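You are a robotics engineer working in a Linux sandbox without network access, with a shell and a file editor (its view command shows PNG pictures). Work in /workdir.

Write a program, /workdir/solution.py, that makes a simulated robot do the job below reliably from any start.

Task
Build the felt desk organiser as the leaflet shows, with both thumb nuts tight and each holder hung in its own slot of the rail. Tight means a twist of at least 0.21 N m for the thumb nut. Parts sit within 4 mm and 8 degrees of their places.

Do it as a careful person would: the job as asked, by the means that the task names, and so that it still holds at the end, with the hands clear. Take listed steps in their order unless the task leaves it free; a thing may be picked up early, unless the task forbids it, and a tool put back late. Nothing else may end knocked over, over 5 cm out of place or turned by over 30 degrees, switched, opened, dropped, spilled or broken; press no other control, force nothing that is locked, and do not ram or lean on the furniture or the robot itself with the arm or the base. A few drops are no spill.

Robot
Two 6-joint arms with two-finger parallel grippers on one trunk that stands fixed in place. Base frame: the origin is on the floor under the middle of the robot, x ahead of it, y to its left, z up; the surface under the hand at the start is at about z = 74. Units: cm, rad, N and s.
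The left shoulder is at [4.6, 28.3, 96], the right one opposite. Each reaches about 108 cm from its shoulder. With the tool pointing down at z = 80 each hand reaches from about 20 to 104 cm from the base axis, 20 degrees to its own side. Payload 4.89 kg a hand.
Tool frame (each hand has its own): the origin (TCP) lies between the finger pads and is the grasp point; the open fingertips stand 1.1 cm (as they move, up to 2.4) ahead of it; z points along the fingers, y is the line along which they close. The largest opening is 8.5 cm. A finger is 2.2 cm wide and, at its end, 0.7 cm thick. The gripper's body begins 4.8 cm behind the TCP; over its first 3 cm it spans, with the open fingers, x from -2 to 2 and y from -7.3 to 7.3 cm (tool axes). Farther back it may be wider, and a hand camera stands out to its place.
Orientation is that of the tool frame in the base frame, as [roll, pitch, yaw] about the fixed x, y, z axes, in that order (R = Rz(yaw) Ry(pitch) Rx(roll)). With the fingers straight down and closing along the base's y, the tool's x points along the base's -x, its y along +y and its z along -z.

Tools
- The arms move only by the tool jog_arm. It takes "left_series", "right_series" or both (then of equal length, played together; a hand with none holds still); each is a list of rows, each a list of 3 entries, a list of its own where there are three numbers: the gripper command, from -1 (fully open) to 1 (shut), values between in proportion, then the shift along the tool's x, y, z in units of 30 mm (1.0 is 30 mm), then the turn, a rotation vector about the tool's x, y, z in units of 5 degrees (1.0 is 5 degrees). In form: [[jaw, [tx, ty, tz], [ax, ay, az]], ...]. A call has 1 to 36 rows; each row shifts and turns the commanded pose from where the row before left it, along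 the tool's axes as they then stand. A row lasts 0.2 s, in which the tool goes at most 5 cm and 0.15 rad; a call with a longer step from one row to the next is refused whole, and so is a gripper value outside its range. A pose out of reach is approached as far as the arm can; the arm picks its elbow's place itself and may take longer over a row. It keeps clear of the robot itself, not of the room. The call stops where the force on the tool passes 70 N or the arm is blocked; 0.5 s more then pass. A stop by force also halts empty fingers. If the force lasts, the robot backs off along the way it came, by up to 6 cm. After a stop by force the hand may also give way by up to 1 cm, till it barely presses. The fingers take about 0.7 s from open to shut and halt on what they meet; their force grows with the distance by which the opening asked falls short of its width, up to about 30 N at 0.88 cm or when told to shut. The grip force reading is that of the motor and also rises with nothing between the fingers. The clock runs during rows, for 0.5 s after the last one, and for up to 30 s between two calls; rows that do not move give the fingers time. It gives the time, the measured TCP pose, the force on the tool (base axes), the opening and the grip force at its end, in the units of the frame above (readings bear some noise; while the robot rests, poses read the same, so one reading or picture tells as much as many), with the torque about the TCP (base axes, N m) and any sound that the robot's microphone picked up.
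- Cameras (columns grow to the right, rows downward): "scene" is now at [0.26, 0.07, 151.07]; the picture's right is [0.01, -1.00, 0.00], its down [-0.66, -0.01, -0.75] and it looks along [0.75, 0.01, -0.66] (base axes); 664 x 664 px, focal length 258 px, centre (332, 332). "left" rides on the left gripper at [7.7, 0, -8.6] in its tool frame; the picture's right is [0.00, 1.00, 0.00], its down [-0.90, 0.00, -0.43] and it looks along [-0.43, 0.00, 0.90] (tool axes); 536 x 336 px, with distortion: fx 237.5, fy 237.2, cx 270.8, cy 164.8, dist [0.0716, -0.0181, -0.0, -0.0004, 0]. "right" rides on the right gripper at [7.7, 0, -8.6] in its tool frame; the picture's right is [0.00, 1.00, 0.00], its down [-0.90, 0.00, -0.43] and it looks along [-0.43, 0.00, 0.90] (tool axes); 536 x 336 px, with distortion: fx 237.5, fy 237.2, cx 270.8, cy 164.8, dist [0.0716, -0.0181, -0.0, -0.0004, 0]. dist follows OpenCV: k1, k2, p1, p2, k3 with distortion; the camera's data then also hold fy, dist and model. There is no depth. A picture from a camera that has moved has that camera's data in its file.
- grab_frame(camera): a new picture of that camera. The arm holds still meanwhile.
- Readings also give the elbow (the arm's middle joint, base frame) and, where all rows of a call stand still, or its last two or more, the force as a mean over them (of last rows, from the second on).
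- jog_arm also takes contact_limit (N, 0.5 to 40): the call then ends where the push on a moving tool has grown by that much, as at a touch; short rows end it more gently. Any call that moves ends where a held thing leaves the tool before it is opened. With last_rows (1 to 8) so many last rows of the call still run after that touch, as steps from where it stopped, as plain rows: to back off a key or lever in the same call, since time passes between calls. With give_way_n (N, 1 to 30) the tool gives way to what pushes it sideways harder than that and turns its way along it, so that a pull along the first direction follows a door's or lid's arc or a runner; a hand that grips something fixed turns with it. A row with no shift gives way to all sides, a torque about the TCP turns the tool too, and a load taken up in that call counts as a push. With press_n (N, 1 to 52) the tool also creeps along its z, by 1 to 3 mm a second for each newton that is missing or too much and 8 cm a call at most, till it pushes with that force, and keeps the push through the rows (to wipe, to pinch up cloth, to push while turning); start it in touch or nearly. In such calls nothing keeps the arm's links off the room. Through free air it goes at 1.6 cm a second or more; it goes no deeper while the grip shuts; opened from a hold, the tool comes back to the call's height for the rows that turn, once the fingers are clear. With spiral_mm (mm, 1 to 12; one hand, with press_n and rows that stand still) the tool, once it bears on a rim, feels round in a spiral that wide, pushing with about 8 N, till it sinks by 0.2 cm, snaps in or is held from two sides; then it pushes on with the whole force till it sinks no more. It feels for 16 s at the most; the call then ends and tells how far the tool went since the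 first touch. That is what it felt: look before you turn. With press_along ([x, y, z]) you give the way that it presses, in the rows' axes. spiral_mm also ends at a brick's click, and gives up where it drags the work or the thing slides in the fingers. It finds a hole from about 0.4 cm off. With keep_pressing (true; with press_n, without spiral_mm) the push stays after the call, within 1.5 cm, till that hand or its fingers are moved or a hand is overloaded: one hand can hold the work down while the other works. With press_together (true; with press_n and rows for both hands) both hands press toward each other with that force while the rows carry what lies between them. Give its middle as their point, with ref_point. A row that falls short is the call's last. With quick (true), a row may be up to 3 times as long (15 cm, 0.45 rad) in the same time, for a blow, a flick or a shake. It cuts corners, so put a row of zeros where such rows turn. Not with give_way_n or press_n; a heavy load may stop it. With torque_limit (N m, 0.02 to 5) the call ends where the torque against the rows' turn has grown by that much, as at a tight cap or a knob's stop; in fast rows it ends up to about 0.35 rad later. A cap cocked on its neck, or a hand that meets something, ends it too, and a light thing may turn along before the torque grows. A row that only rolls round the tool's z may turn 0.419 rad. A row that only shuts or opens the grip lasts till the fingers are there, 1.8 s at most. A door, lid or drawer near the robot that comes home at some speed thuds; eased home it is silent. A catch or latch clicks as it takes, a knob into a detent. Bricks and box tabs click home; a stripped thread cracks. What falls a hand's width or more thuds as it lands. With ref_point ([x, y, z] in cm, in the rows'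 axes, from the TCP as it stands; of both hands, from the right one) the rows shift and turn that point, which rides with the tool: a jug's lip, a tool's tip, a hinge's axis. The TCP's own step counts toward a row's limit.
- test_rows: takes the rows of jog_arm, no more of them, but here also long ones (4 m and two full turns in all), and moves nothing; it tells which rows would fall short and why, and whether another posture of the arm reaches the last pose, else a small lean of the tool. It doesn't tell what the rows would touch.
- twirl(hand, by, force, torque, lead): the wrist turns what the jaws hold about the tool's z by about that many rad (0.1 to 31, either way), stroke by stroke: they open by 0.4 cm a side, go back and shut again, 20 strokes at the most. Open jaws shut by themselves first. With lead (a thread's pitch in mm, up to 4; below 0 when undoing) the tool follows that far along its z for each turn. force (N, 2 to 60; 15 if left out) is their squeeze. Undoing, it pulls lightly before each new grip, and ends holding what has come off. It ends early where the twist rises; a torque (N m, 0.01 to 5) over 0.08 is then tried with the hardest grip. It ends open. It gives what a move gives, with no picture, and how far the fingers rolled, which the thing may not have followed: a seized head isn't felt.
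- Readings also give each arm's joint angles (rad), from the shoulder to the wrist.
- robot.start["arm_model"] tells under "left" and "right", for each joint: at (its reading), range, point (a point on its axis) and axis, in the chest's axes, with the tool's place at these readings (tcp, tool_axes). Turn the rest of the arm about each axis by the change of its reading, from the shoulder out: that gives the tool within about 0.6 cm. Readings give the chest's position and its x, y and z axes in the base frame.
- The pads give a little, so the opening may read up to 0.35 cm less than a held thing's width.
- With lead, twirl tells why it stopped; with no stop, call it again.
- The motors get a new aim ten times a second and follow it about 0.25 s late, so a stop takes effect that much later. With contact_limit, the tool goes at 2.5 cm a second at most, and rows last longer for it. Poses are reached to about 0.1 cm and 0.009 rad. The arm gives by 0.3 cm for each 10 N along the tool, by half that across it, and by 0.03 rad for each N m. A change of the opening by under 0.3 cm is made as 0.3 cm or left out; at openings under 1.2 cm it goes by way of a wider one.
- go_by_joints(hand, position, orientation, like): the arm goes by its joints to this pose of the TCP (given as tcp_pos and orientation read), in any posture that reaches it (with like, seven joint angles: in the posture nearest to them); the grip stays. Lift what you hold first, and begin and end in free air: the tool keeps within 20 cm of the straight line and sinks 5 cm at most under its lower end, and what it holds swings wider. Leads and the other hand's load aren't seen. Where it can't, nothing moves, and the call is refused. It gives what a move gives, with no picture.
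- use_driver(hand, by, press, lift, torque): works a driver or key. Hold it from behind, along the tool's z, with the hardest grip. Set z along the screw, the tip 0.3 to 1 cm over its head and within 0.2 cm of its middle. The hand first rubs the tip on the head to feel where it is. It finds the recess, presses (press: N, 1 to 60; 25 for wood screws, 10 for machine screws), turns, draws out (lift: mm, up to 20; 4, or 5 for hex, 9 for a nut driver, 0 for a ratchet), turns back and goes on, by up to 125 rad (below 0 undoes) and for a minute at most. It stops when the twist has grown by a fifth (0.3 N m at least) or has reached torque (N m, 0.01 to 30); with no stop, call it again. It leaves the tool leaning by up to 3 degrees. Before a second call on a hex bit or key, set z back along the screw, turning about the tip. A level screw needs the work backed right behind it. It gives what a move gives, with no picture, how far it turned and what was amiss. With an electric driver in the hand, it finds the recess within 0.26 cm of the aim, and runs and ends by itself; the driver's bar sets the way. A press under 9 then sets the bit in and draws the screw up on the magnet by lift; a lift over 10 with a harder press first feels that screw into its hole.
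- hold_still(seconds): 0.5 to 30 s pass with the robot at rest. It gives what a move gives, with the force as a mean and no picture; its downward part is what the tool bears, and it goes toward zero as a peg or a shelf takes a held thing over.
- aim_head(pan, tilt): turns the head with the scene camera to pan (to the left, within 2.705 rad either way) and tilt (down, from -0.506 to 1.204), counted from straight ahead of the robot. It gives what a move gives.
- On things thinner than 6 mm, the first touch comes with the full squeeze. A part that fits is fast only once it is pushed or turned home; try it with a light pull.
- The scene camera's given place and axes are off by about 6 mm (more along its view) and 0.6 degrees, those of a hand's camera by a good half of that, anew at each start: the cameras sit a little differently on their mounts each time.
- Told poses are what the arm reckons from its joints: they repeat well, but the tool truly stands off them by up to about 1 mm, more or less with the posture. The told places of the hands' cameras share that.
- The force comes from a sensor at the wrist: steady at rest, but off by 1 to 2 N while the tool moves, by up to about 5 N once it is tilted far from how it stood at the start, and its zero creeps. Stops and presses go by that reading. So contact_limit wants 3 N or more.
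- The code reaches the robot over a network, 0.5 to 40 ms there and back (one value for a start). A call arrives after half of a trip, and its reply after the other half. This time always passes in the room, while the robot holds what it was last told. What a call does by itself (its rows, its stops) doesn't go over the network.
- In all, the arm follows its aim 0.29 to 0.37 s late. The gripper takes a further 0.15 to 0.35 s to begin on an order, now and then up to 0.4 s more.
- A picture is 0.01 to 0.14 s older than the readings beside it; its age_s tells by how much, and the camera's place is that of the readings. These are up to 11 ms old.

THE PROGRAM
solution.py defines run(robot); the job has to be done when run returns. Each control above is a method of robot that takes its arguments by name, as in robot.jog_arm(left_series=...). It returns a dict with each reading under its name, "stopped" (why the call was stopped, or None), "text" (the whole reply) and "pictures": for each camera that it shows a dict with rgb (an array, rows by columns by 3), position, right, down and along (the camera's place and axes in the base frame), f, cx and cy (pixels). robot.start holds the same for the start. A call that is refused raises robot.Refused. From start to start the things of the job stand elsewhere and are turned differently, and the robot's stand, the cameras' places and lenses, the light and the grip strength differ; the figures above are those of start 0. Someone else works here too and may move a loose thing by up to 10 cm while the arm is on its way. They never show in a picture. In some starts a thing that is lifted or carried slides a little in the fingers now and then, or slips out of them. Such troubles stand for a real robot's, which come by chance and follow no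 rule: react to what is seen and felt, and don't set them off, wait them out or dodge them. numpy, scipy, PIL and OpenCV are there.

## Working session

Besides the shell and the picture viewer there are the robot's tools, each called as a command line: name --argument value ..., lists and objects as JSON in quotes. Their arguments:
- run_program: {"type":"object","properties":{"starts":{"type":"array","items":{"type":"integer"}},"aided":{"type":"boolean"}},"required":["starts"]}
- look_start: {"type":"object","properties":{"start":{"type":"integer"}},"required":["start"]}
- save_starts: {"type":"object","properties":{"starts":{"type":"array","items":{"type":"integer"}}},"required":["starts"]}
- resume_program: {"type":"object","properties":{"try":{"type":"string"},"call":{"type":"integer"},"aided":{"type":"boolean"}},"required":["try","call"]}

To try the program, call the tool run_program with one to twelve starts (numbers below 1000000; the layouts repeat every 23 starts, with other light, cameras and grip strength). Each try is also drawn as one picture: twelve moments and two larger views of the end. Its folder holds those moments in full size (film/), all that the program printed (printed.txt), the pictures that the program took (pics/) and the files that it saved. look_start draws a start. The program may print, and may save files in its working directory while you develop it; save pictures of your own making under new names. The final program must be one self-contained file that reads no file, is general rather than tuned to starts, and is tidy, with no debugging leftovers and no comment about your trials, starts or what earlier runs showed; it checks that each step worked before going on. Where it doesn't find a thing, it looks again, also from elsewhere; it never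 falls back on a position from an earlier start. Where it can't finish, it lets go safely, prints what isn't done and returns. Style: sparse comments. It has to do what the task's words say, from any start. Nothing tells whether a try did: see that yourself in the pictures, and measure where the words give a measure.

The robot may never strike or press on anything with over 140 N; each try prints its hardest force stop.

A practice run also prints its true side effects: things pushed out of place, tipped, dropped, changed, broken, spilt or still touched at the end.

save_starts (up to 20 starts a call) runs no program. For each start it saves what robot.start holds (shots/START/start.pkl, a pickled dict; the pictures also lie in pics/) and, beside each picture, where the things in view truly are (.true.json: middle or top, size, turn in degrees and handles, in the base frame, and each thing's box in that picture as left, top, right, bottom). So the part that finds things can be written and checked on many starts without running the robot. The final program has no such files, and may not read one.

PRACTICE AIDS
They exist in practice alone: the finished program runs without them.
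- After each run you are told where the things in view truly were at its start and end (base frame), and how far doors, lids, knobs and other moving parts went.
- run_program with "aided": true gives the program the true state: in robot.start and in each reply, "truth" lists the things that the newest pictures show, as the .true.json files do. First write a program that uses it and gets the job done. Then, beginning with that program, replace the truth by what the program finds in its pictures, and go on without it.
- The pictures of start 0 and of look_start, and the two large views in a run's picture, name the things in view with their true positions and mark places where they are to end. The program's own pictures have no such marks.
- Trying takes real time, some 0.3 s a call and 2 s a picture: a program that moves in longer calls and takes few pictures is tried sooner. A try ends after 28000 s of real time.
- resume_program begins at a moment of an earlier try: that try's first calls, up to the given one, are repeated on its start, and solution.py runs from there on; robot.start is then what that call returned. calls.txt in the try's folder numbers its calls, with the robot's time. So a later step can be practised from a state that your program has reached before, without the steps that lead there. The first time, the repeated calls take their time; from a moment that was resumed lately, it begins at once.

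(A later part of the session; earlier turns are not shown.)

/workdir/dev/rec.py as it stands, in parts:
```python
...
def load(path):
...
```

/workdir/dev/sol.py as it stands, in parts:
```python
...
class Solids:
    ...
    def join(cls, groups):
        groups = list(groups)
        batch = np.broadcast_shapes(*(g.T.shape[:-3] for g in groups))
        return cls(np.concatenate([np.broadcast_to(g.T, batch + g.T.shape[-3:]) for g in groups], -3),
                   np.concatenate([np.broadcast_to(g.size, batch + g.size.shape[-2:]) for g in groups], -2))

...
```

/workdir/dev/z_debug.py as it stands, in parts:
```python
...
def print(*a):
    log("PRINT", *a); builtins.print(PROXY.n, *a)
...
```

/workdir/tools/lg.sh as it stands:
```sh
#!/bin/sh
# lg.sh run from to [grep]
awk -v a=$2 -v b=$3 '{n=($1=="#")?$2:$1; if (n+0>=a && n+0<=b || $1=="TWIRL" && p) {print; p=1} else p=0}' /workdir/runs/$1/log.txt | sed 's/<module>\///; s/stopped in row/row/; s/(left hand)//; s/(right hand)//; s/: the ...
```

run_program --starts '[30,33,44,49,34,38]' --aided true

```text
start 30: the program ran to its end; ended at 1322 s after 574 calls; force stops 0; side effects: none; picture: runs/024_start30/film.png
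truly, at the start (base frame, cm): organiser base middle [88.8, -1.2, 83.0], turned -87.0 degrees; grooved post middle [83.3, -29.6, 83.4], turned -89.0 degrees; grooved post middle [83.4, -36.1, 83.4], turned -89.0 degrees; wide felt panel middle [88.4, 35.4, 78.4], turned 9.0 degrees; narrow felt panel middle [89.1, 31.0, 77.3], turned 9.0 degrees; slotted rail middle [91.3, 26.4, 76.0], turned 9.0 degrees; top bar middle [79.0, 20.1, 74.5], turned -1.0 degrees; pen cup middle [87.5, -47.4, 77.7], turned -90.0 degrees; clip dish middle [64.7, 13.2, 75.6], turned -23.0 degrees; marker pocket middle [73.7, -1.3, 76.7], turned -138.0 degrees; cable hook middle [98.4, -29.3, 76.5], turned -167.0 degrees; thumb nut middle [77.1, -37.2, 74.8], turned -88.0 degrees; thumb nut middle [69.6, -15.8, 74.8], turned 164.0 degrees; peg holder middle [83.4, -32.7, 76.0], turned -89.0 degrees
truly, at the end (base frame, cm): organiser base middle [76.5, -3.2, 83.0], turned -83.0 degrees; grooved post middle [80.1, -17.9, 82.5], turned 95.0 degrees; grooved post middle [76.5, 12.0, 82.5], turned -82.0 degrees; wide felt panel middle [78.3, -2.9, 79.1], turned -83.0 degrees; narrow felt panel middle [78.3, -3.0, 87.6], turned -83.0 degrees; slotted rail middle [77.9, -3.0, 83.9], turned -83.0 degrees; top bar middle [78.3, -2.9, 90.7], turned 97.0 degrees; pen cup middle [74.3, 6.7, 81.5], turned -83.0 degrees; clip dish middle [75.0, 0.0, 83.6], turned -83.0 degrees; marker pocket middle [76.5, -6.6, 82.5], turned -83.0 degrees; cable hook middle [77.0, -13.2, 82.7], turned -83.0 degrees; thumb nut middle [80.1, -18.4, 92.0], turned -86.0 degrees; thumb nut middle [76.4, 12.4, 92.0], turned -1.0 degrees
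545 the pen cup did not go in
574 The organiser is built.
calls 574 clock 1322 wall 1711 cpu 110 MB 597

start 33: the program ran to its end; ended at 1762 s after 807 calls; force stops 0; side effects: none; picture: runs/024_start33/film.png
truly, at the start (base frame, cm): organiser base middle [94.3, -8.3, 83.0], turned 65.0 degrees; grooved post middle [89.7, -31.2, 83.4], turned -88.0 degrees; grooved post middle [90.0, -37.7, 83.4], turned -88.0 degrees; wide felt panel middle [85.5, 31.4, 78.4], turned -9.0 degrees; narrow felt panel middle [84.8, 27.0, 77.3], turned -9.0 degrees; slotted rail middle [83.3, 17.1, 75.2], turned -176.0 degrees; top bar middle [89.3, 15.3, 74.5], turned -175.0 degrees; pen cup middle [75.2, -30.7, 77.7], turned 131.0 degrees; clip dish middle [73.5, 7.8, 75.6], turned -91.0 degrees; marker pocket middle [70.1, 0.9, 76.7], turned -174.0 degrees; cable hook middle [75.5, -11.1, 76.5], turned 37.0 degrees; thumb nut middle [72.9, -20.9, 74.8], turned -84.0 degrees; thumb nut middle [87.7, -47.2, 74.8], turned -143.0 degrees; slotted holder middle [84.8, 27.0, 75.1], turned -99.0 degrees; peg holder middle [89.8, -34.3, 76.0], turned -88.0 degrees
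truly, at the end (base frame, cm): organiser base middle [73.9, -8.3, 83.0], turned 89.0 degrees; grooved post middle [71.7, -23.3, 82.5], turned 89.0 degrees; grooved post middle [72.5, 6.9, 82.5], turned -91.0 degrees; wide felt panel middle [72.1, -8.2, 78.9], turned -92.0 degrees; narrow felt panel middle [72.1, -8.1, 87.3], turned -92.0 degrees; slotted rail middle [72.5, -8.2, 83.6], turned 88.0 degrees; top bar middle [72.1, -8.2, 90.7], turned -91.0 degrees; pen cup middle [74.7, -18.5, 81.2], turned 88.0 degrees; clip dish middle [74.9, -11.5, 83.3], turned 88.0 degrees; marker pocket middle [74.4, -4.9, 82.2], turned 88.0 degrees; thumb nut middle [72.5, 7.2, 92.0], turned 35.0 degrees; thumb nut middle [71.7, -23.8, 92.0], turned 96.0 degrees
254 the rail slipped out of the left hand
366 the top bar slipped out of the left hand
450 the first nut did not go in
550 the cable hook slipped out of the left hand
742 the pen cup did not go down
771 the pen cup did not go down
807 The organiser is built.
calls 807 clock 1762 wall 2214 cpu 162 MB 736

start 44: the program ran to its end; ended at 1498 s after 689 calls; force stops 0; side effects: none; picture: runs/024_start44/film.png
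truly, at the start (base frame, cm): organiser base middle [94.0, -7.3, 83.0], turned -73.0 degrees; grooved post middle [75.6, -30.7, 83.4], turned -82.0 degrees; grooved post middle [76.5, -37.1, 83.4], turned -82.0 degrees; wide felt panel middle [85.8, 29.1, 78.4], turned -2.0 degrees; narrow felt panel middle [85.7, 24.6, 77.3], turned -2.0 degrees; slotted rail middle [76.8, 32.5, 75.2], turned 2.0 degrees; top bar middle [82.0, 15.3, 74.5], turned 0.0 degrees; pen cup middle [76.2, -21.4, 77.7], turned 116.0 degrees; clip dish middle [68.2, 5.4, 75.6], turned 26.0 degrees; marker pocket middle [77.4, -1.7, 76.7], turned 135.0 degrees; cable hook middle [93.0, -41.1, 76.5], turned -82.0 degrees; thumb nut middle [69.0, -21.5, 74.8], turned -42.0 degrees; thumb nut middle [79.2, -11.4, 74.8], turned -171.0 degrees; slotted holder middle [85.7, 24.6, 75.1], turned -92.0 degrees; peg holder middle [76.0, -33.7, 76.0], turned -82.0 degrees
truly, at the end (base frame, cm): organiser base middle [77.5, -5.2, 83.0], turned -58.0 degrees; grooved post middle [71.0, 8.6, 82.5], turned -59.0 degrees; grooved post middle [87.1, -17.0, 82.5], turned 122.0 degrees; wide felt panel middle [79.1, -4.2, 78.9], turned 122.0 degrees; narrow felt panel middle [79.0, -4.3, 87.3], turned -58.0 degrees; slotted rail middle [78.7, -4.5, 83.5], turned -58.0 degrees; top bar middle [79.0, -4.3, 90.7], turned 122.0 degrees; pen cup middle [71.2, 2.7, 81.1], turned -58.0 degrees; clip dish middle [74.8, -3.0, 83.3], turned -58.0 degrees; marker pocket middle [79.0, -8.4, 82.2], turned -58.0 degrees; cable hook middle [82.3, -14.1, 82.4], turned -58.0 degrees; thumb nut middle [70.8, 8.9, 92.0], turned 61.0 degrees; thumb nut middle [87.3, -17.4, 92.0], turned 50.0 degrees; peg holder middle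 [76.0, -33.7, 76.0], turned -82.0 degrees
239 the rail was not where the fingers came down
403 the first nut did not go in
588 the clip dish did not go in
689 The organiser is built.
calls 689 clock 1498 wall 1938 cpu 109 MB 656

start 49: the program ran to its end; ended at 1435 s after 633 calls; force stops 0; side effects: none; picture: runs/024_start49/film.png
truly, at the start (base frame, cm): organiser base middle [87.5, -2.3, 83.0], turned -89.0 degrees; grooved post middle [95.3, -28.1, 83.4], turned -89.0 degrees; grooved post middle [95.4, -34.6, 83.4], turned -89.0 degrees; wide felt panel middle [90.3, 35.6, 78.4], turned 0.0 degrees; narrow felt panel middle [90.3, 31.1, 77.3], turned 0.0 degrees; slotted rail middle [102.0, 26.2, 75.8], turned 0.0 degrees; top bar middle [84.6, 21.4, 74.5], turned 0.0 degrees; pen cup middle [77.2, 6.2, 77.7], turned -9.0 degrees; clip dish middle [65.5, 6.2, 75.6], turned -74.0 degrees; marker pocket middle [75.1, -15.1, 76.7], turned 52.0 degrees; cable hook middle [74.7, -8.0, 76.5], turned -88.0 degrees; thumb nut middle [68.7, -24.1, 74.8], turned -177.0 degrees; thumb nut middle [91.9, -42.6, 74.8], turned -5.0 degrees; slotted holder middle [90.3, 31.1, 75.1], turned -90.0 degrees
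truly, at the end (base frame, cm): organiser base middle [75.9, -2.3, 83.0], turned -88.0 degrees; grooved post middle [78.2, -17.3, 82.5], turned 93.0 degrees; grooved post middle [77.3, 12.8, 82.5], turned -90.0 degrees; wide felt panel middle [77.7, -2.3, 79.0], turned -88.0 degrees; narrow felt panel middle [77.7, -2.3, 87.4], turned 92.0 degrees; slotted rail middle [77.3, -2.2, 83.7], turned -88.0 degrees; top bar middle [77.7, -2.2, 90.7], turned -88.0 degrees; pen cup middle [74.5, 7.8, 81.3], turned -88.0 degrees; clip dish middle [74.7, 1.0, 83.5], turned -88.0 degrees; marker pocket middle [75.6, -5.7, 82.4], turned -88.0 degrees; cable hook middle [75.5, -12.5, 82.6], turned -88.0 degrees; thumb nut middle [77.3, 13.3, 92.0], turned 114.0 degrees; thumb nut middle [78.2, -17.7, 92.0], turned -107.0 degrees
50 the pen cup was not where the fingers came down
633 The organiser is built.
calls 633 clock 1435 wall 1783 cpu 109 MB 532

start 34: the program ran to its end; ended at 1682 s after 721 calls; force stops 0; side effects: none; picture: runs/024_start34/film.png
truly, at the start (base frame, cm): organiser base middle [101.3, -3.3, 83.0], turned 98.0 degrees; grooved post middle [82.9, -28.4, 83.4], turned -107.0 degrees; grooved post middle [81.0, -34.6, 83.4], turned -107.0 degrees; wide felt panel middle [90.3, 37.2, 78.4], turned 2.0 degrees; narrow felt panel middle [90.5, 32.7, 77.3], turned 2.0 degrees; slotted rail middle [90.7, 27.9, 76.0], turned 2.0 degrees; top bar middle [87.8, 23.1, 74.5], turned 0.0 degrees; pen cup middle [81.7, 5.5, 77.7], turned -23.0 degrees; clip dish middle [73.4, 8.9, 75.6], turned -23.0 degrees; marker pocket middle [81.8, -4.5, 76.7], turned 130.0 degrees; cable hook middle [76.2, -13.3, 76.5], turned 93.0 degrees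; thumb nut middle [90.0, -7.5, 74.8], turned -85.0 degrees; thumb nut middle [84.4, -11.3, 74.8], turned -112.0 degrees; slotted holder middle [90.5, 32.7, 75.1], turned -88.0 degrees
truly, at the end (base frame, cm): organiser base middle [73.7, -1.3, 83.0], turned 91.0 degrees; grooved post middle [72.1, -16.4, 82.5], turned 91.0 degrees; grooved post middle [71.8, 13.8, 82.5], turned -90.0 degrees; wide felt panel middle [71.9, -1.4, 79.0], turned 91.0 degrees; narrow felt panel middle [72.0, -1.4, 87.3], turned 91.0 degrees; slotted rail middle [72.3, -1.4, 83.6], turned 91.0 degrees; top bar middle [71.9, -1.4, 90.7], turned -89.0 degrees; pen cup middle [74.9, -11.6, 81.2], turned 91.0 degrees; clip dish middle [74.9, -4.7, 83.3], turned 91.0 degrees; marker pocket middle [74.1, 1.9, 82.2], turned 91.0 degrees; cable hook middle [74.3, 8.7, 82.5], turned 91.0 degrees; thumb nut middle [71.8, 14.2, 92.0], turned -44.0 degrees; thumb nut middle [72.1, -16.8, 92.0], turned -80.0 degrees
137 the second nut was not where the fingers came down
563 the cable hook did not go in
691 the pen cup did not go down
721 The organiser is built.
calls 721 clock 1682 wall 2040 cpu 117 MB 819

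start 38: the program ran to its end; ended at 1285 s after 552 calls; force stops 0; side effects: none; picture: runs/024_start38/film.png
truly, at the start (base frame, cm): organiser base middle [88.2, -6.2, 83.0], turned -86.0 degrees; grooved post middle [94.3, -27.9, 83.4], turned -92.0 degrees; grooved post middle [94.0, -34.4, 83.4], turned -92.0 degrees; wide felt panel middle [89.1, 31.6, 78.4], turned 0.0 degrees; narrow felt panel middle [89.0, 27.1, 77.3], turned 0.0 degrees; slotted rail middle [89.0, 22.2, 76.0], turned 0.0 degrees; top bar middle [90.1, 14.8, 74.5], turned 1.0 degrees; pen cup middle [72.6, -40.4, 77.7], turned 90.0 degrees; clip dish middle [71.7, -2.0, 75.6], turned -161.0 degrees; marker pocket middle [74.3, -27.2, 76.7], turned 76.0 degrees; cable hook middle [100.9, -17.0, 76.5], turned -52.0 degrees; thumb nut middle [81.8, -35.0, 74.8], turned -13.0 degrees; thumb nut middle [74.4, -18.6, 74.8], turned 118.0 degrees; peg holder middle [94.2, -31.0, 76.0], turned -92.0 degrees; slotted holder middle [89.0, 27.1, 75.1], turned -90.0 degrees
truly, at the end (base frame, cm): organiser base middle [73.5, -6.3, 83.0], turned -90.0 degrees; grooved post middle [75.3, 8.7, 82.5], turned -89.0 degrees; grooved post middle [75.3, -21.5, 82.5], turned 91.0 degrees; wide felt panel middle [75.3, -6.4, 78.9], turned -90.0 degrees; narrow felt panel middle [75.3, -6.4, 87.3], turned -90.0 degrees; slotted rail middle [74.9, -6.3, 83.6], turned -90.0 degrees; top bar middle [75.3, -6.4, 90.7], turned -90.0 degrees; pen cup middle [72.4, 3.8, 81.2], turned -90.0 degrees; clip dish middle [72.4, -2.9, 83.3], turned -90.0 degrees; marker pocket middle [73.1, -9.7, 82.2], turned -90.0 degrees; cable hook middle [72.7, -16.5, 82.5], turned -90.0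 degrees; thumb nut middle [75.3, -21.8, 92.0], turned 162.0 degrees; thumb nut middle [75.3, 9.2, 92.0], turned -40.0 degrees
552 The organiser is built.
calls 552 clock 1285 wall 1596 cpu 100 MB 575
```

```bash
cd /workdir; cat tools/tr.py; cat > tools/sag.py <<'E'
import sys,glob,pickle
names=['wide felt panel','slotted rail','narrow felt panel','cable hook','marker pocket','clip dish','pen cup']
for r in sys.argv[1:]:
    print(r); last=None; cur={}
    for f in sorted(glob.glob(f'/workdir/runs/{r}/refit_*.pkl')):
        st=pickle.load(open(f,'rb'))
        if 'rail' not in st['mounted']: continue
        for t in st['truth'] or []:
            if t['name'] in names and t['centre'][2]>78.5: cur[t['name']]=(t['centre'][2],t['tilt'])
        row=[cur.get(n) for n in names[:3]]
        if row!=last or st['with_base'] and st['doubt'] is not None: print('  ',f[-8:-4],f"{st['part']:14s}",'rel' if st['doubt'] is not None else '   ',' '.join(f'{v[0]}/{v[1]}' for v in (cur.get(n) for n in names) if v))
        last=row
E
python tools/sag.py 024_start30 024_start33 024_start44 024_start49 024_start34 024_start38
```

```text
import sys,json,glob
# tr.py RUN name... : true places over time (from the pictures' truth in refit records)
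import pickle
r=sys.argv[1]; last={}
for f in sorted(glob.glob(f'/workdir/runs/{r}/refit_*.pkl')+glob.glob(f'/workdir/runs/{r}/confirm_*.pkl'),key=lambda f:f[-8:]):
    d=pickle.load(open(f,'rb'))
    for t in d['truth'] or []:
        if any(n in t['name'] for n in sys.argv[2:]):
            cur=(t['centre'],t['yaw'],t['tilt'])
            if last.get(t['name'])!=cur: print(f[-8:-4],t['name'],*cur); last[t['name']]=cur
024_start30
   0240 narrow panel       79.1/0 83.9/1
   0254 narrow panel       79.1/0 83.9/1 94.0/0
   0267 narrow panel       79.1/0 83.9/1 87.7/0
   0271 narrow panel   rel 79.1/0 83.9/0 87.6/0
   0309 top bar        rel 79.1/0 83.9/0 87.6/0
   0351 first nut      rel 79.1/0 83.9/0 87.6/0
   0392 second nut     rel 79.1/0 83.9/0 87.6/0
   0442 cable hook     rel 79.1/0 83.9/0 87.6/0 82.8/3
   0476 marker pocket  rel 79.0/0 83.7/2 87.5/0 82.6/4 82.4/4
   0507 clip dish          79.1/0 83.8/2 87.5/0 82.7/4 82.5/4 83.8/2
   0511 clip dish      rel 79.1/0 83.8/2 87.5/0 82.7/4 82.5/4 83.6/4
   0554 pen cup            79.1/0 83.9/2 87.6/0 82.8/4 82.5/4 83.6/4 83.7/0
   0566 pen cup            79.1/0 83.9/0 87.6/0 82.8/2 82.6/2 83.7/2 81.6/0
   0570 pen cup        rel 79.1/0 83.9/2 87.6/0 82.7/4 82.5/4 83.6/4 81.5/4
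024_start33
   0322 narrow panel       79.1/0 83.9/2
   0336 narrow panel       79.1/0 83.9/2 93.9/0
   0349 narrow panel       79.1/0 83.9/0 87.6/0
   0353 narrow panel   rel 79.1/0 83.9/0 87.6/0
   0420 top bar        rel 79.1/0 83.9/0 87.6/0
   0475 first nut      rel 79.1/0 83.9/0 87.6/0
   0517 second nut     rel 79.1/0 83.9/0 87.6/0
   0622 cable hook     rel 79.1/0 83.9/2 87.6/0 82.8/4
   0657 marker pocket  rel 79.0/0 83.7/2 87.4/0 82.5/4 82.3/4
   0687 clip dish          79.0/0 83.6/1 87.3/1 82.5/3 82.3/3 83.9/1
   0691 clip dish      rel 78.9/0 83.6/2 87.3/0 82.5/4 82.2/4 83.3/4
   0741 pen cup            78.9/0 83.5/2 87.3/0 82.4/4 82.2/4 83.3/4 81.6/1
   0770 pen cup            79.1/0 83.8/0 87.5/0 82.8/2 82.5/2 83.6/2 81.6/1
   0780 pen cup            79.0/0 83.6/2 87.4/0 82.5/4 82.3/4 83.4/4 83.9/1
   0799 pen cup            78.9/0 83.6/2 87.3/0 82.4/4 82.2/4 83.3/4 81.7/0
   0803 pen cup        rel 78.9/0 83.6/2 87.3/0 82.4/4 82.2/4 83.3/4 81.2/4
024_start44
   0299 narrow panel       79.1/0 83.9/0
   0316 narrow panel       79.1/0 83.9/0 93.8/0
   0331 narrow panel       79.1/0 83.9/0 87.6/0
   0335 narrow panel   rel 79.1/0 83.9/0 87.6/0
   0373 top bar        rel 79.1/0 83.9/0 87.6/0
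   0431 first nut      rel 79.1/0 83.9/0 87.6/0
   0475 second nut     rel 79.1/0 83.9/0 87.6/0
   0511 cable hook     rel 79.1/0 83.9/1 87.6/0 82.8/3
   0543 marker pocket      79.1/0 83.8/1 87.5/0 82.7/3 82.6/1
   0547 marker pocket  rel 79.0/0 83.7/2 87.4/0 82.6/4 82.3/4
   0628 clip dish          78.9/0 83.5/0 87.2/0 82.5/2 82.2/2 83.7/1
   0632 clip dish      rel 79.0/0 83.6/2 87.4/0 82.5/4 82.3/4 83.4/4
   0681 pen cup            78.9/0 83.6/2 87.3/0 82.4/4 82.2/4 83.3/4 81.7/0
   0685 pen cup        rel 78.9/0 83.5/2 87.3/0 82.4/4 82.2/4 83.3/4 81.1/4
024_start49
   0325 narrow panel       79.1/0 83.9/0
   0339 narrow panel       79.1/0 83.9/0 93.9/0
   0352 narrow panel       79.1/0 83.9/0 87.7/0
   0356 narrow panel   rel 79.1/0 83.9/0 87.6/0
   0394 top bar        rel 79.1/0 83.9/0 87.6/0
   0451 first nut      rel 79.1/0 83.9/0 87.6/0
   0492 second nut     rel 79.1/0 83.9/0 87.6/0
   0526 cable hook     rel 79.1/0 83.9/1 87.6/0 82.8/3
   0562 marker pocket  rel 79.1/0 83.9/2 87.6/0 82.7/4 82.5/4
   0592 clip dish          79.1/0 83.9/1 87.6/1 82.8/3 82.5/3 83.8/1
   0596 clip dish      rel 79.0/0 83.7/2 87.4/1 82.6/4 82.4/4 83.5/4
   0629 pen cup        rel 79.0/0 83.7/2 87.4/1 82.6/4 82.4/4 83.5/4 81.3/4
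024_start34
   0378 narrow panel       79.1/0 83.9/1
   0392 narrow panel       79.1/0 83.9/1 94.0/0
   0407 narrow panel       79.1/0 83.9/1 87.7/1
   0411 narrow panel   rel 79.1/0 83.9/0 87.6/0
   0451 top bar        rel 79.1/0 83.9/0 87.6/0
   0494 first nut      rel 79.1/0 83.9/0 87.6/0
   0535 second nut     rel 79.1/0 83.9/0 87.6/0
   0583 cable hook         79.1/0 83.9/1 87.6/0 83.0/0
   0587 cable hook     rel 79.1/0 83.9/1 87.6/0 82.8/3
   0622 marker pocket  rel 79.1/0 83.9/2 87.6/0 82.8/4 82.5/4
   0655 clip dish          79.0/0 83.6/2 87.3/0 82.5/4 82.3/4 83.8/0
   0659 clip dish      rel 79.0/0 83.7/2 87.4/0 82.6/4 82.3/4 83.4/4
   0690 pen cup            79.0/0 83.8/1 87.5/1 82.7/3 82.4/3 83.6/3 81.6/0
   0701 pen cup            79.0/0 83.7/2 87.5/0 82.6/4 82.4/4 83.5/4 83.9/1
   0713 pen cup            79.0/0 83.7/2 87.4/0 82.6/4 82.4/4 83.5/4 81.6/1
   0717 pen cup        rel 79.0/0 83.6/2 87.3/0 82.5/4 82.2/4 83.3/4 81.2/4
024_start38
   0257 narrow panel       79.1/0 83.9/0
   0271 narrow panel       79.1/0 83.9/0 94.1/0
   0286 narrow panel       79.1/0 83.9/0 87.7/0
   0290 narrow panel   rel 79.1/0 83.9/0 87.6/0
   0329 top bar        rel 79.1/0 83.9/0 87.6/0
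   0369 first nut      rel 79.1/0 83.9/0 87.6/0
   0408 second nut     rel 79.1/0 83.9/0 87.6/0
   0444 cable hook     rel 79.1/0 83.9/1 87.6/0 82.8/4
   0476 marker pocket      79.1/0 83.9/0 87.6/0 82.8/2 82.7/2
   0480 marker pocket  rel 79.0/0 83.7/2 87.4/0 82.6/4 82.3/4
   0510 clip dish          79.0/0 83.6/2 87.3/0 82.5/4 82.3/4 83.8/0
   0514 clip dish      rel 79.0/0 83.6/2 87.3/0 82.5/4 82.3/4 83.4/4
   0544 pen cup            78.9/0 83.6/2 87.3/0 82.5/4 82.2/4 83.4/4 81.6/1
   0548 pen cup        rel 78.9/0 83.6/2 87.3/0 82.5/4 82.2/4 83.3/4 81.2/4
```

```bash
cd /workdir; L() { tools/lg.sh "$@" | grep -v TEST | sed 's/base moved[^e]*e[^e]*err/B err/'; }; L 024_start38 444 552 | cut -c1-200
```

```text
# 444 refit cable hook n2 seen [0.64,0.71] moved [-0.1,-0.01,-0.02] 2.5deg err[-0.03,0.06,0.12] yaw-89.7/-90.0 tilt1.9/4 B err[-0.1,0.06,0.05] yaw-90.3/-90.0 tilt0.0/0 off [0.06,0.08,0.03] 2.0
# 444 plan marker pocket right mount cost 3.1 tool z[-0.49,0.12,-0.87] x[-0.84,0.21,0.5] at [0.0,-3.3,3.4]
  448 t1100 take/travel r p[81.37,-28.84,86.03] F[-0.7,-1.1,-0.6] M[0.11,-0.05,-0.04] w3.65
  449 t1102 take/jaws r p[81.38,-28.86,85.98] F[-0.5,-0.5,-1.0] M[0.06,-0.02,0.02] w5.41
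# 450 refit marker pocket n1 seen [0.72] moved [0.07,0.09,-0.0] 0.0deg err[0.05,0.07,0.05] yaw76.0/76.0 tilt0.0/0
  451 t1104 _run_module_as_main/take r p[78.94,-28.26,81.76] F[-0.6,-0.9,-0.6] M[0.13,-0.07,-0.05] w5.41
  452 t1107 _run_module_as_main/take r p[76.6,-27.64,77.29] F[0.3,-0.3,0.2] M[0.04,-0.02,0.03] w5.41
# 453 refit marker pocket n1 seen [0.64] moved [0.03,-0.03,0.0] 0.1deg err[0.08,0.05,0.05] yaw75.9/76.0 tilt0.0/0
  454 t1108 take/jaws r p[76.6,-27.63,77.3] F[0.4,-0.5,0.1] M[0.07,0.02,0.02] w4.61
  455 t1117 lift/draw_out r p[76.55,-27.67,93.47] F[-0.3,-0.4,-1.1] M[0.05,-0.02,-0.01] w4.61
  456 t1118 lift/draw_out r p[76.55,-27.67,94.81] F[-0.5,0.2,-1.1] M[-0.01,-0.04,0.04] w4.61
  458 t1127 insert/travel r p[58.03,-16.11,99.32] F[0.0,-2.2,-1.8] M[0.17,-0.05,0.03] w4.61
  459 t1130 insert/travel r p[69.41,-9.54,85.52] F[0.6,-1.8,-1.0] M[0.25,0.01,0.14] w4.61
# 467 refit marker pocket n3 seen [0.56,0.6] moved [0.0,0.01,0.05] 1.2deg err[-0.04,0.05,0.13] yaw-90.4/-90.0 tilt1.5/4 B err[-0.03,0.01,0.05] yaw-90.0/-90.0 tilt0.0/0 off [-0.13,-1.34,2.31] 1.6
  468 t1146 _run_module_as_main/insert r p[69.4,-9.66,85.3] F[0.0,-1.2,-1.3] M[0.18,-0.09,0.09] w4.61
  469 t1148 enter/settle r p[70.71,-9.69,85.2] F[-2.0,-1.7,-1.2] M[0.24,-0.17,0.1] w4.61
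  470 t1149 enter/feel r p[70.72,-9.69,85.2] F[-1.7,-1.8,-1.5] M[0.26,-0.11,0.12] w4.61
  471 t1153 enter/lower r p[70.66,-9.69,84.0] F[0.6,-1.1,-0.1] M[0.16,0.1,0.1] w4.61
  472 t1155 insert/seat_down r p[70.64,-9.69,83.31] F[-0.9,-0.9,-0.7] M[0.15,-0.09,0.08] w4.61 STOP row 8  limit
# 476 refit marker pocket n2 seen [0.58,0.58] moved [0.05,-0.11,-0.18] 1.2deg err[-0.03,-0.09,-0.1] yaw-90.3/-90.0 tilt0.9/2 B err[-0.06,-0.03,0.05] yaw-89.9/-90.0 tilt0.0/0 off [0.07,-0.0,-0.02]
  477 t1160 let_go/jaws r p[70.64,-9.69,83.31] F[-0.2,-1.2,-0.6] M[0.18,-0.08,0.09] w5.44
  478 t1162 let_go/back_off r p[68.11,-9.7,87.61] F[0.3,-0.9,-1.8] M[0.13,-0.11,0.07] w5.44
# 480 refit marker pocket n2 seen [0.58,0.71] moved [0.09,0.05,-0.22] 5.0deg err[-0.04,-0.04,0.11] yaw-90.0/-90.0 tilt4.2/4 B err[-0.03,-0.03,0.05] yaw-89.9/-90.0 tilt0.0/0 off [0.02,0.06,-0.24] 4
# 480 plan clip dish right mount cost 2.1 tool z[0.0,0.0,-1.0] x[-1.0,-0.01,-0.0] at [0.0,-2.1,2.4]
  484 t1175 take/travel r p[68.91,16.0,86.45] F[0.3,-1.2,-1.2] M[0.16,0.01,0.01] w5.44
  485 t1176 take/jaws r p[68.92,15.99,86.43] F[0.1,-1.0,-0.7] M[0.13,-0.01,0.03] w7.65
# 486 refit clip dish n1 seen [0.65] moved [-0.11,-0.02,0.0] 0.0deg err[0.04,0.0,0.0] yaw-89.6/-90.0 tilt0.0/0
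  487 t1178 _run_module_as_main/take r p[68.93,15.99,81.4] F[-0.6,-0.8,-0.2] M[0.12,-0.1,0.03] w7.65
  488 t1181 _run_module_as_main/take r p[68.79,15.98,76.35] F[-0.2,-0.5,0.0] M[0.07,-0.04,0.03] w7.65
# 489 refit clip dish n1 seen [0.44] moved [0.09,-0.03,-0.0] 0.1deg err[0.13,-0.02,0.0] yaw-89.5/-90.0 tilt0.0/0
  490 t1182 take/settle r p[68.91,15.98,76.36] F[-0.2,-1.0,-0.4] M[0.14,-0.03,0.0] w7.65
  491 t1184 take/jaws r p[68.91,15.98,76.35] F[0.4,-0.9,0.1] M[0.13,0.04,0.0] w4.61
  492 t1185 lift/draw_out r p[68.91,15.95,77.84] F[-0.3,-1.2,-1.8] M[0.17,-0.04,0.01] w4.61
  494 t1191 insert/travel r p[70.72,-3.02,86.74] F[0.1,-1.1,-0.6] M[0.16,0.0,0.03] w4.61
# 501 refit clip dish n3 seen [0.58,0.56] moved [-0.08,-0.01,0.11] 0.8deg err[0.04,-0.04,0.08] yaw-89.9/-90.0 tilt0.6/0 B err[-0.06,-0.01,0.05] yaw-90.0/-90.0 tilt0.0/0 off [0.11,-1.25,2.3] 0.6
  502 t1200 _run_module_as_main/insert r p[70.63,-2.94,86.61] F[0.7,-1.0,-0.2] M[0.15,0.08,0.03] w4.61
  503 t1202 enter/settle r p[71.97,-2.9,86.41] F[-1.0,-0.5,-1.1] M[0.06,-0.14,0.01] w4.61
  504 t1203 enter/feel r p[71.97,-2.9,86.42] F[-0.7,-0.7,-1.0] M[0.08,-0.1,0.02] w4.61
  505 t1207 enter/lower r p[71.95,-2.89,85.36] F[0.1,-0.6,-0.6] M[0.1,0.01,0.02] w4.61
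  506 t1209 insert/seat_down r p[71.96,-2.91,84.56] F[0.1,-0.9,-0.9] M[0.12,0.01,0.02] w4.61
# 510 refit clip dish n2 seen [0.55,0.52] moved [-0.04,0.02,0.11] 1.2deg err[-0.07,0.01,0.22] yaw-90.5/-90.0 tilt1.3/0 B err[-0.05,-0.02,0.05] yaw-90.0/-90.0 tilt0.0/0 off [-0.05,-0.07,0.23] 1.4
  511 t1212 let_go/jaws r p[71.96,-2.9,84.57] F[0.2,-1.0,-0.3] M[0.17,0.0,0.03] w5.44
  512 t1214 let_go/back_off r p[72.03,-2.88,89.56] F[-0.2,-1.0,-0.9] M[0.13,-0.03,0.01] w5.44
# 514 refit clip dish n2 seen [0.58,0.6] moved [0.04,-0.04,-0.55] 3.7deg err[-0.03,-0.03,0.09] yaw-90.6/-90.0 tilt4.9/4 B err[-0.04,-0.06,0.05] yaw-89.9/-90.0 tilt0.0/0 off [-0.05,-0.03,-0.32] 5.0
# 514 plan pen cup right mount cost 3.1 tool z[-0.26,0.0,-0.97] x[-0.97,0.01,0.26] at [0.0,-2.7,6.0]
  518 t1223 take/travel r p[76.2,-40.61,89.48] F[-0.1,-0.6,-1.0] M[0.06,0.01,0.0] w5.44
  519 t1224 take/jaws r p[76.21,-40.6,89.46] F[-0.6,-0.4,-1.0] M[0.04,-0.05,0.0] w7.65
# 520 refit pen cup n1 seen [0.71] moved [0.07,0.1,0.0] 0.0deg err[-0.03,-0.05,0.05] yaw89.7/90.0 tilt0.0/0
  521 t1226 _run_module_as_main/take r p[74.93,-40.41,84.95] F[0.5,-0.8,-0.5] M[0.09,0.07,-0.01] w7.65
  522 t1229 _run_module_as_main/take r p[73.54,-40.44,79.98] F[-0.2,-0.7,-0.4] M[0.08,-0.04,0.01] w7.65
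# 523 refit pen cup n1 seen [0.46] moved [0.03,0.02,0.0] 0.0deg err[-0.0,-0.02,0.05] yaw89.7/90.0 tilt0.0/0
  524 t1231 take/jaws r p[73.54,-40.45,79.99] F[-0.5,0.0,-0.2] M[-0.01,-0.09,0.03] w4.61
  525 t1232 lift/draw_out r p[73.5,-40.45,81.47] F[0.2,-0.8,-1.4] M[0.11,0.05,-0.01] w4.61
  527 t1241 insert/travel r p[70.7,-3.8,101.21] F[-0.1,-2.0,-1.4] M[0.25,-0.05,0.08] w4.61
  528 t1245 insert/travel r p[70.05,3.88,86.03] F[-0.3,-1.1,-1.0] M[0.16,-0.07,0.07] w4.61
# 535 refit pen cup n3 seen [0.52,0.49] moved [-0.06,-0.01,0.08] 0.2deg err[-0.03,-0.03,0.02] yaw-89.9/-90.0 tilt0.4/0 B err[-0.04,-0.09,0.05] yaw-89.7/-90.0 tilt0.0/0 off [-0.12,-1.29,2.2] 0.4
  536 t1259 _run_module_as_main/insert r p[70.06,3.75,86.01] F[0.3,-0.7,-0.9] M[0.1,0.01,0.03] w4.61
  537 t1261 enter/settle r p[71.28,3.7,85.86] F[-0.1,-0.7,-0.6] M[0.12,-0.04,0.05] w4.61
  538 t1262 enter/feel r p[71.29,3.71,85.84] F[0.3,-0.9,-1.2] M[0.14,-0.01,0.06] w4.61
  539 t1266 enter/lower r p[71.33,3.74,84.8] F[-0.3,-0.9,-0.4] M[0.17,-0.04,0.06] w4.61
  540 t1268 insert/seat_down r p[71.32,3.76,83.88] F[0.0,-0.5,-1.8] M[0.09,-0.05,0.05] w4.61
# 544 refit pen cup n2 seen [0.64,0.58] moved [0.01,0.0,-0.01] 0.5deg err[0.03,-0.04,0.05] yaw-89.8/-90.0 tilt0.9/1 B err[-0.12,-0.02,0.05] yaw-89.7/-90.0 tilt0.0/0 off [0.06,0.05,0.03] 0.9
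  545 t1271 let_go/jaws r p[71.32,3.76,83.89] F[0.7,-0.2,-1.4] M[0.05,0.04,0.04] w5.41
  546 t1273 let_go/back_off r p[70.13,3.83,88.74] F[0.4,-1.3,-0.7] M[0.18,0.04,0.05] w5.41
# 548 refit pen cup n2 seen [0.56,0.64] moved [0.14,0.04,-0.39] 3.8deg err[-0.02,0.0,0.09] yaw-89.9/-90.0 tilt3.0/4 B err[-0.03,-0.05,0.05] yaw-89.7/-90.0 tilt0.0/0 off [-0.0,0.1,-0.36] 3.0
# 552 PRINT The organiser is built.
```

```bash
cd /workdir; ls; ls dev dev/src; wc -l dev/src/*; ls -d runs/* 2>/dev/null | tail -20
```

```text
__pycache__
dev
pics
runs
shots
solution.py
start0
tools
view
dev:
ba.py
build.sh
col.py
data.py
dbg.sh
dv.py
ed.py
expl.py
f1.txt
f2.txt
fake.py
fall.sh
kin.py
lib0.py
m1.py
m2.py
meas.py
probe.py
probe2.py
probe3.py
real
real.py
rec.py
reg.py
sol.py
src
st.py
survey_old.py
t2.py
t3.py
t4.py
t5.py
t6.py
t7.py
ts.py
tsurvey.py
v.py
why.py
x_bar.py
x_close.py
x_probe.py
z_debug.py

dev/src:
a_geometry.py
b_parts.py
c_vision.py
d_motion.py
e_looking.py
f_handling.py
g_building.py
   176 dev/src/a_geometry.py
   276 dev/src/b_parts.py
   528 dev/src/c_vision.py
   269 dev/src/d_motion.py
   222 dev/src/e_looking.py
   284 dev/src/f_handling.py
   406 dev/src/g_building.py
  2161 total
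runs/015_start5
runs/016_start0
runs/017_start0
runs/018_start4
runs/019_start4
runs/020_start0
runs/021_start23
runs/021_start24
runs/021_start26
runs/021_start28
runs/021_start32
runs/021_start35
runs/022_start32
runs/023_start7
runs/024_start30
runs/024_start33
runs/024_start34
runs/024_start38
runs/024_start44
runs/024_start49
```

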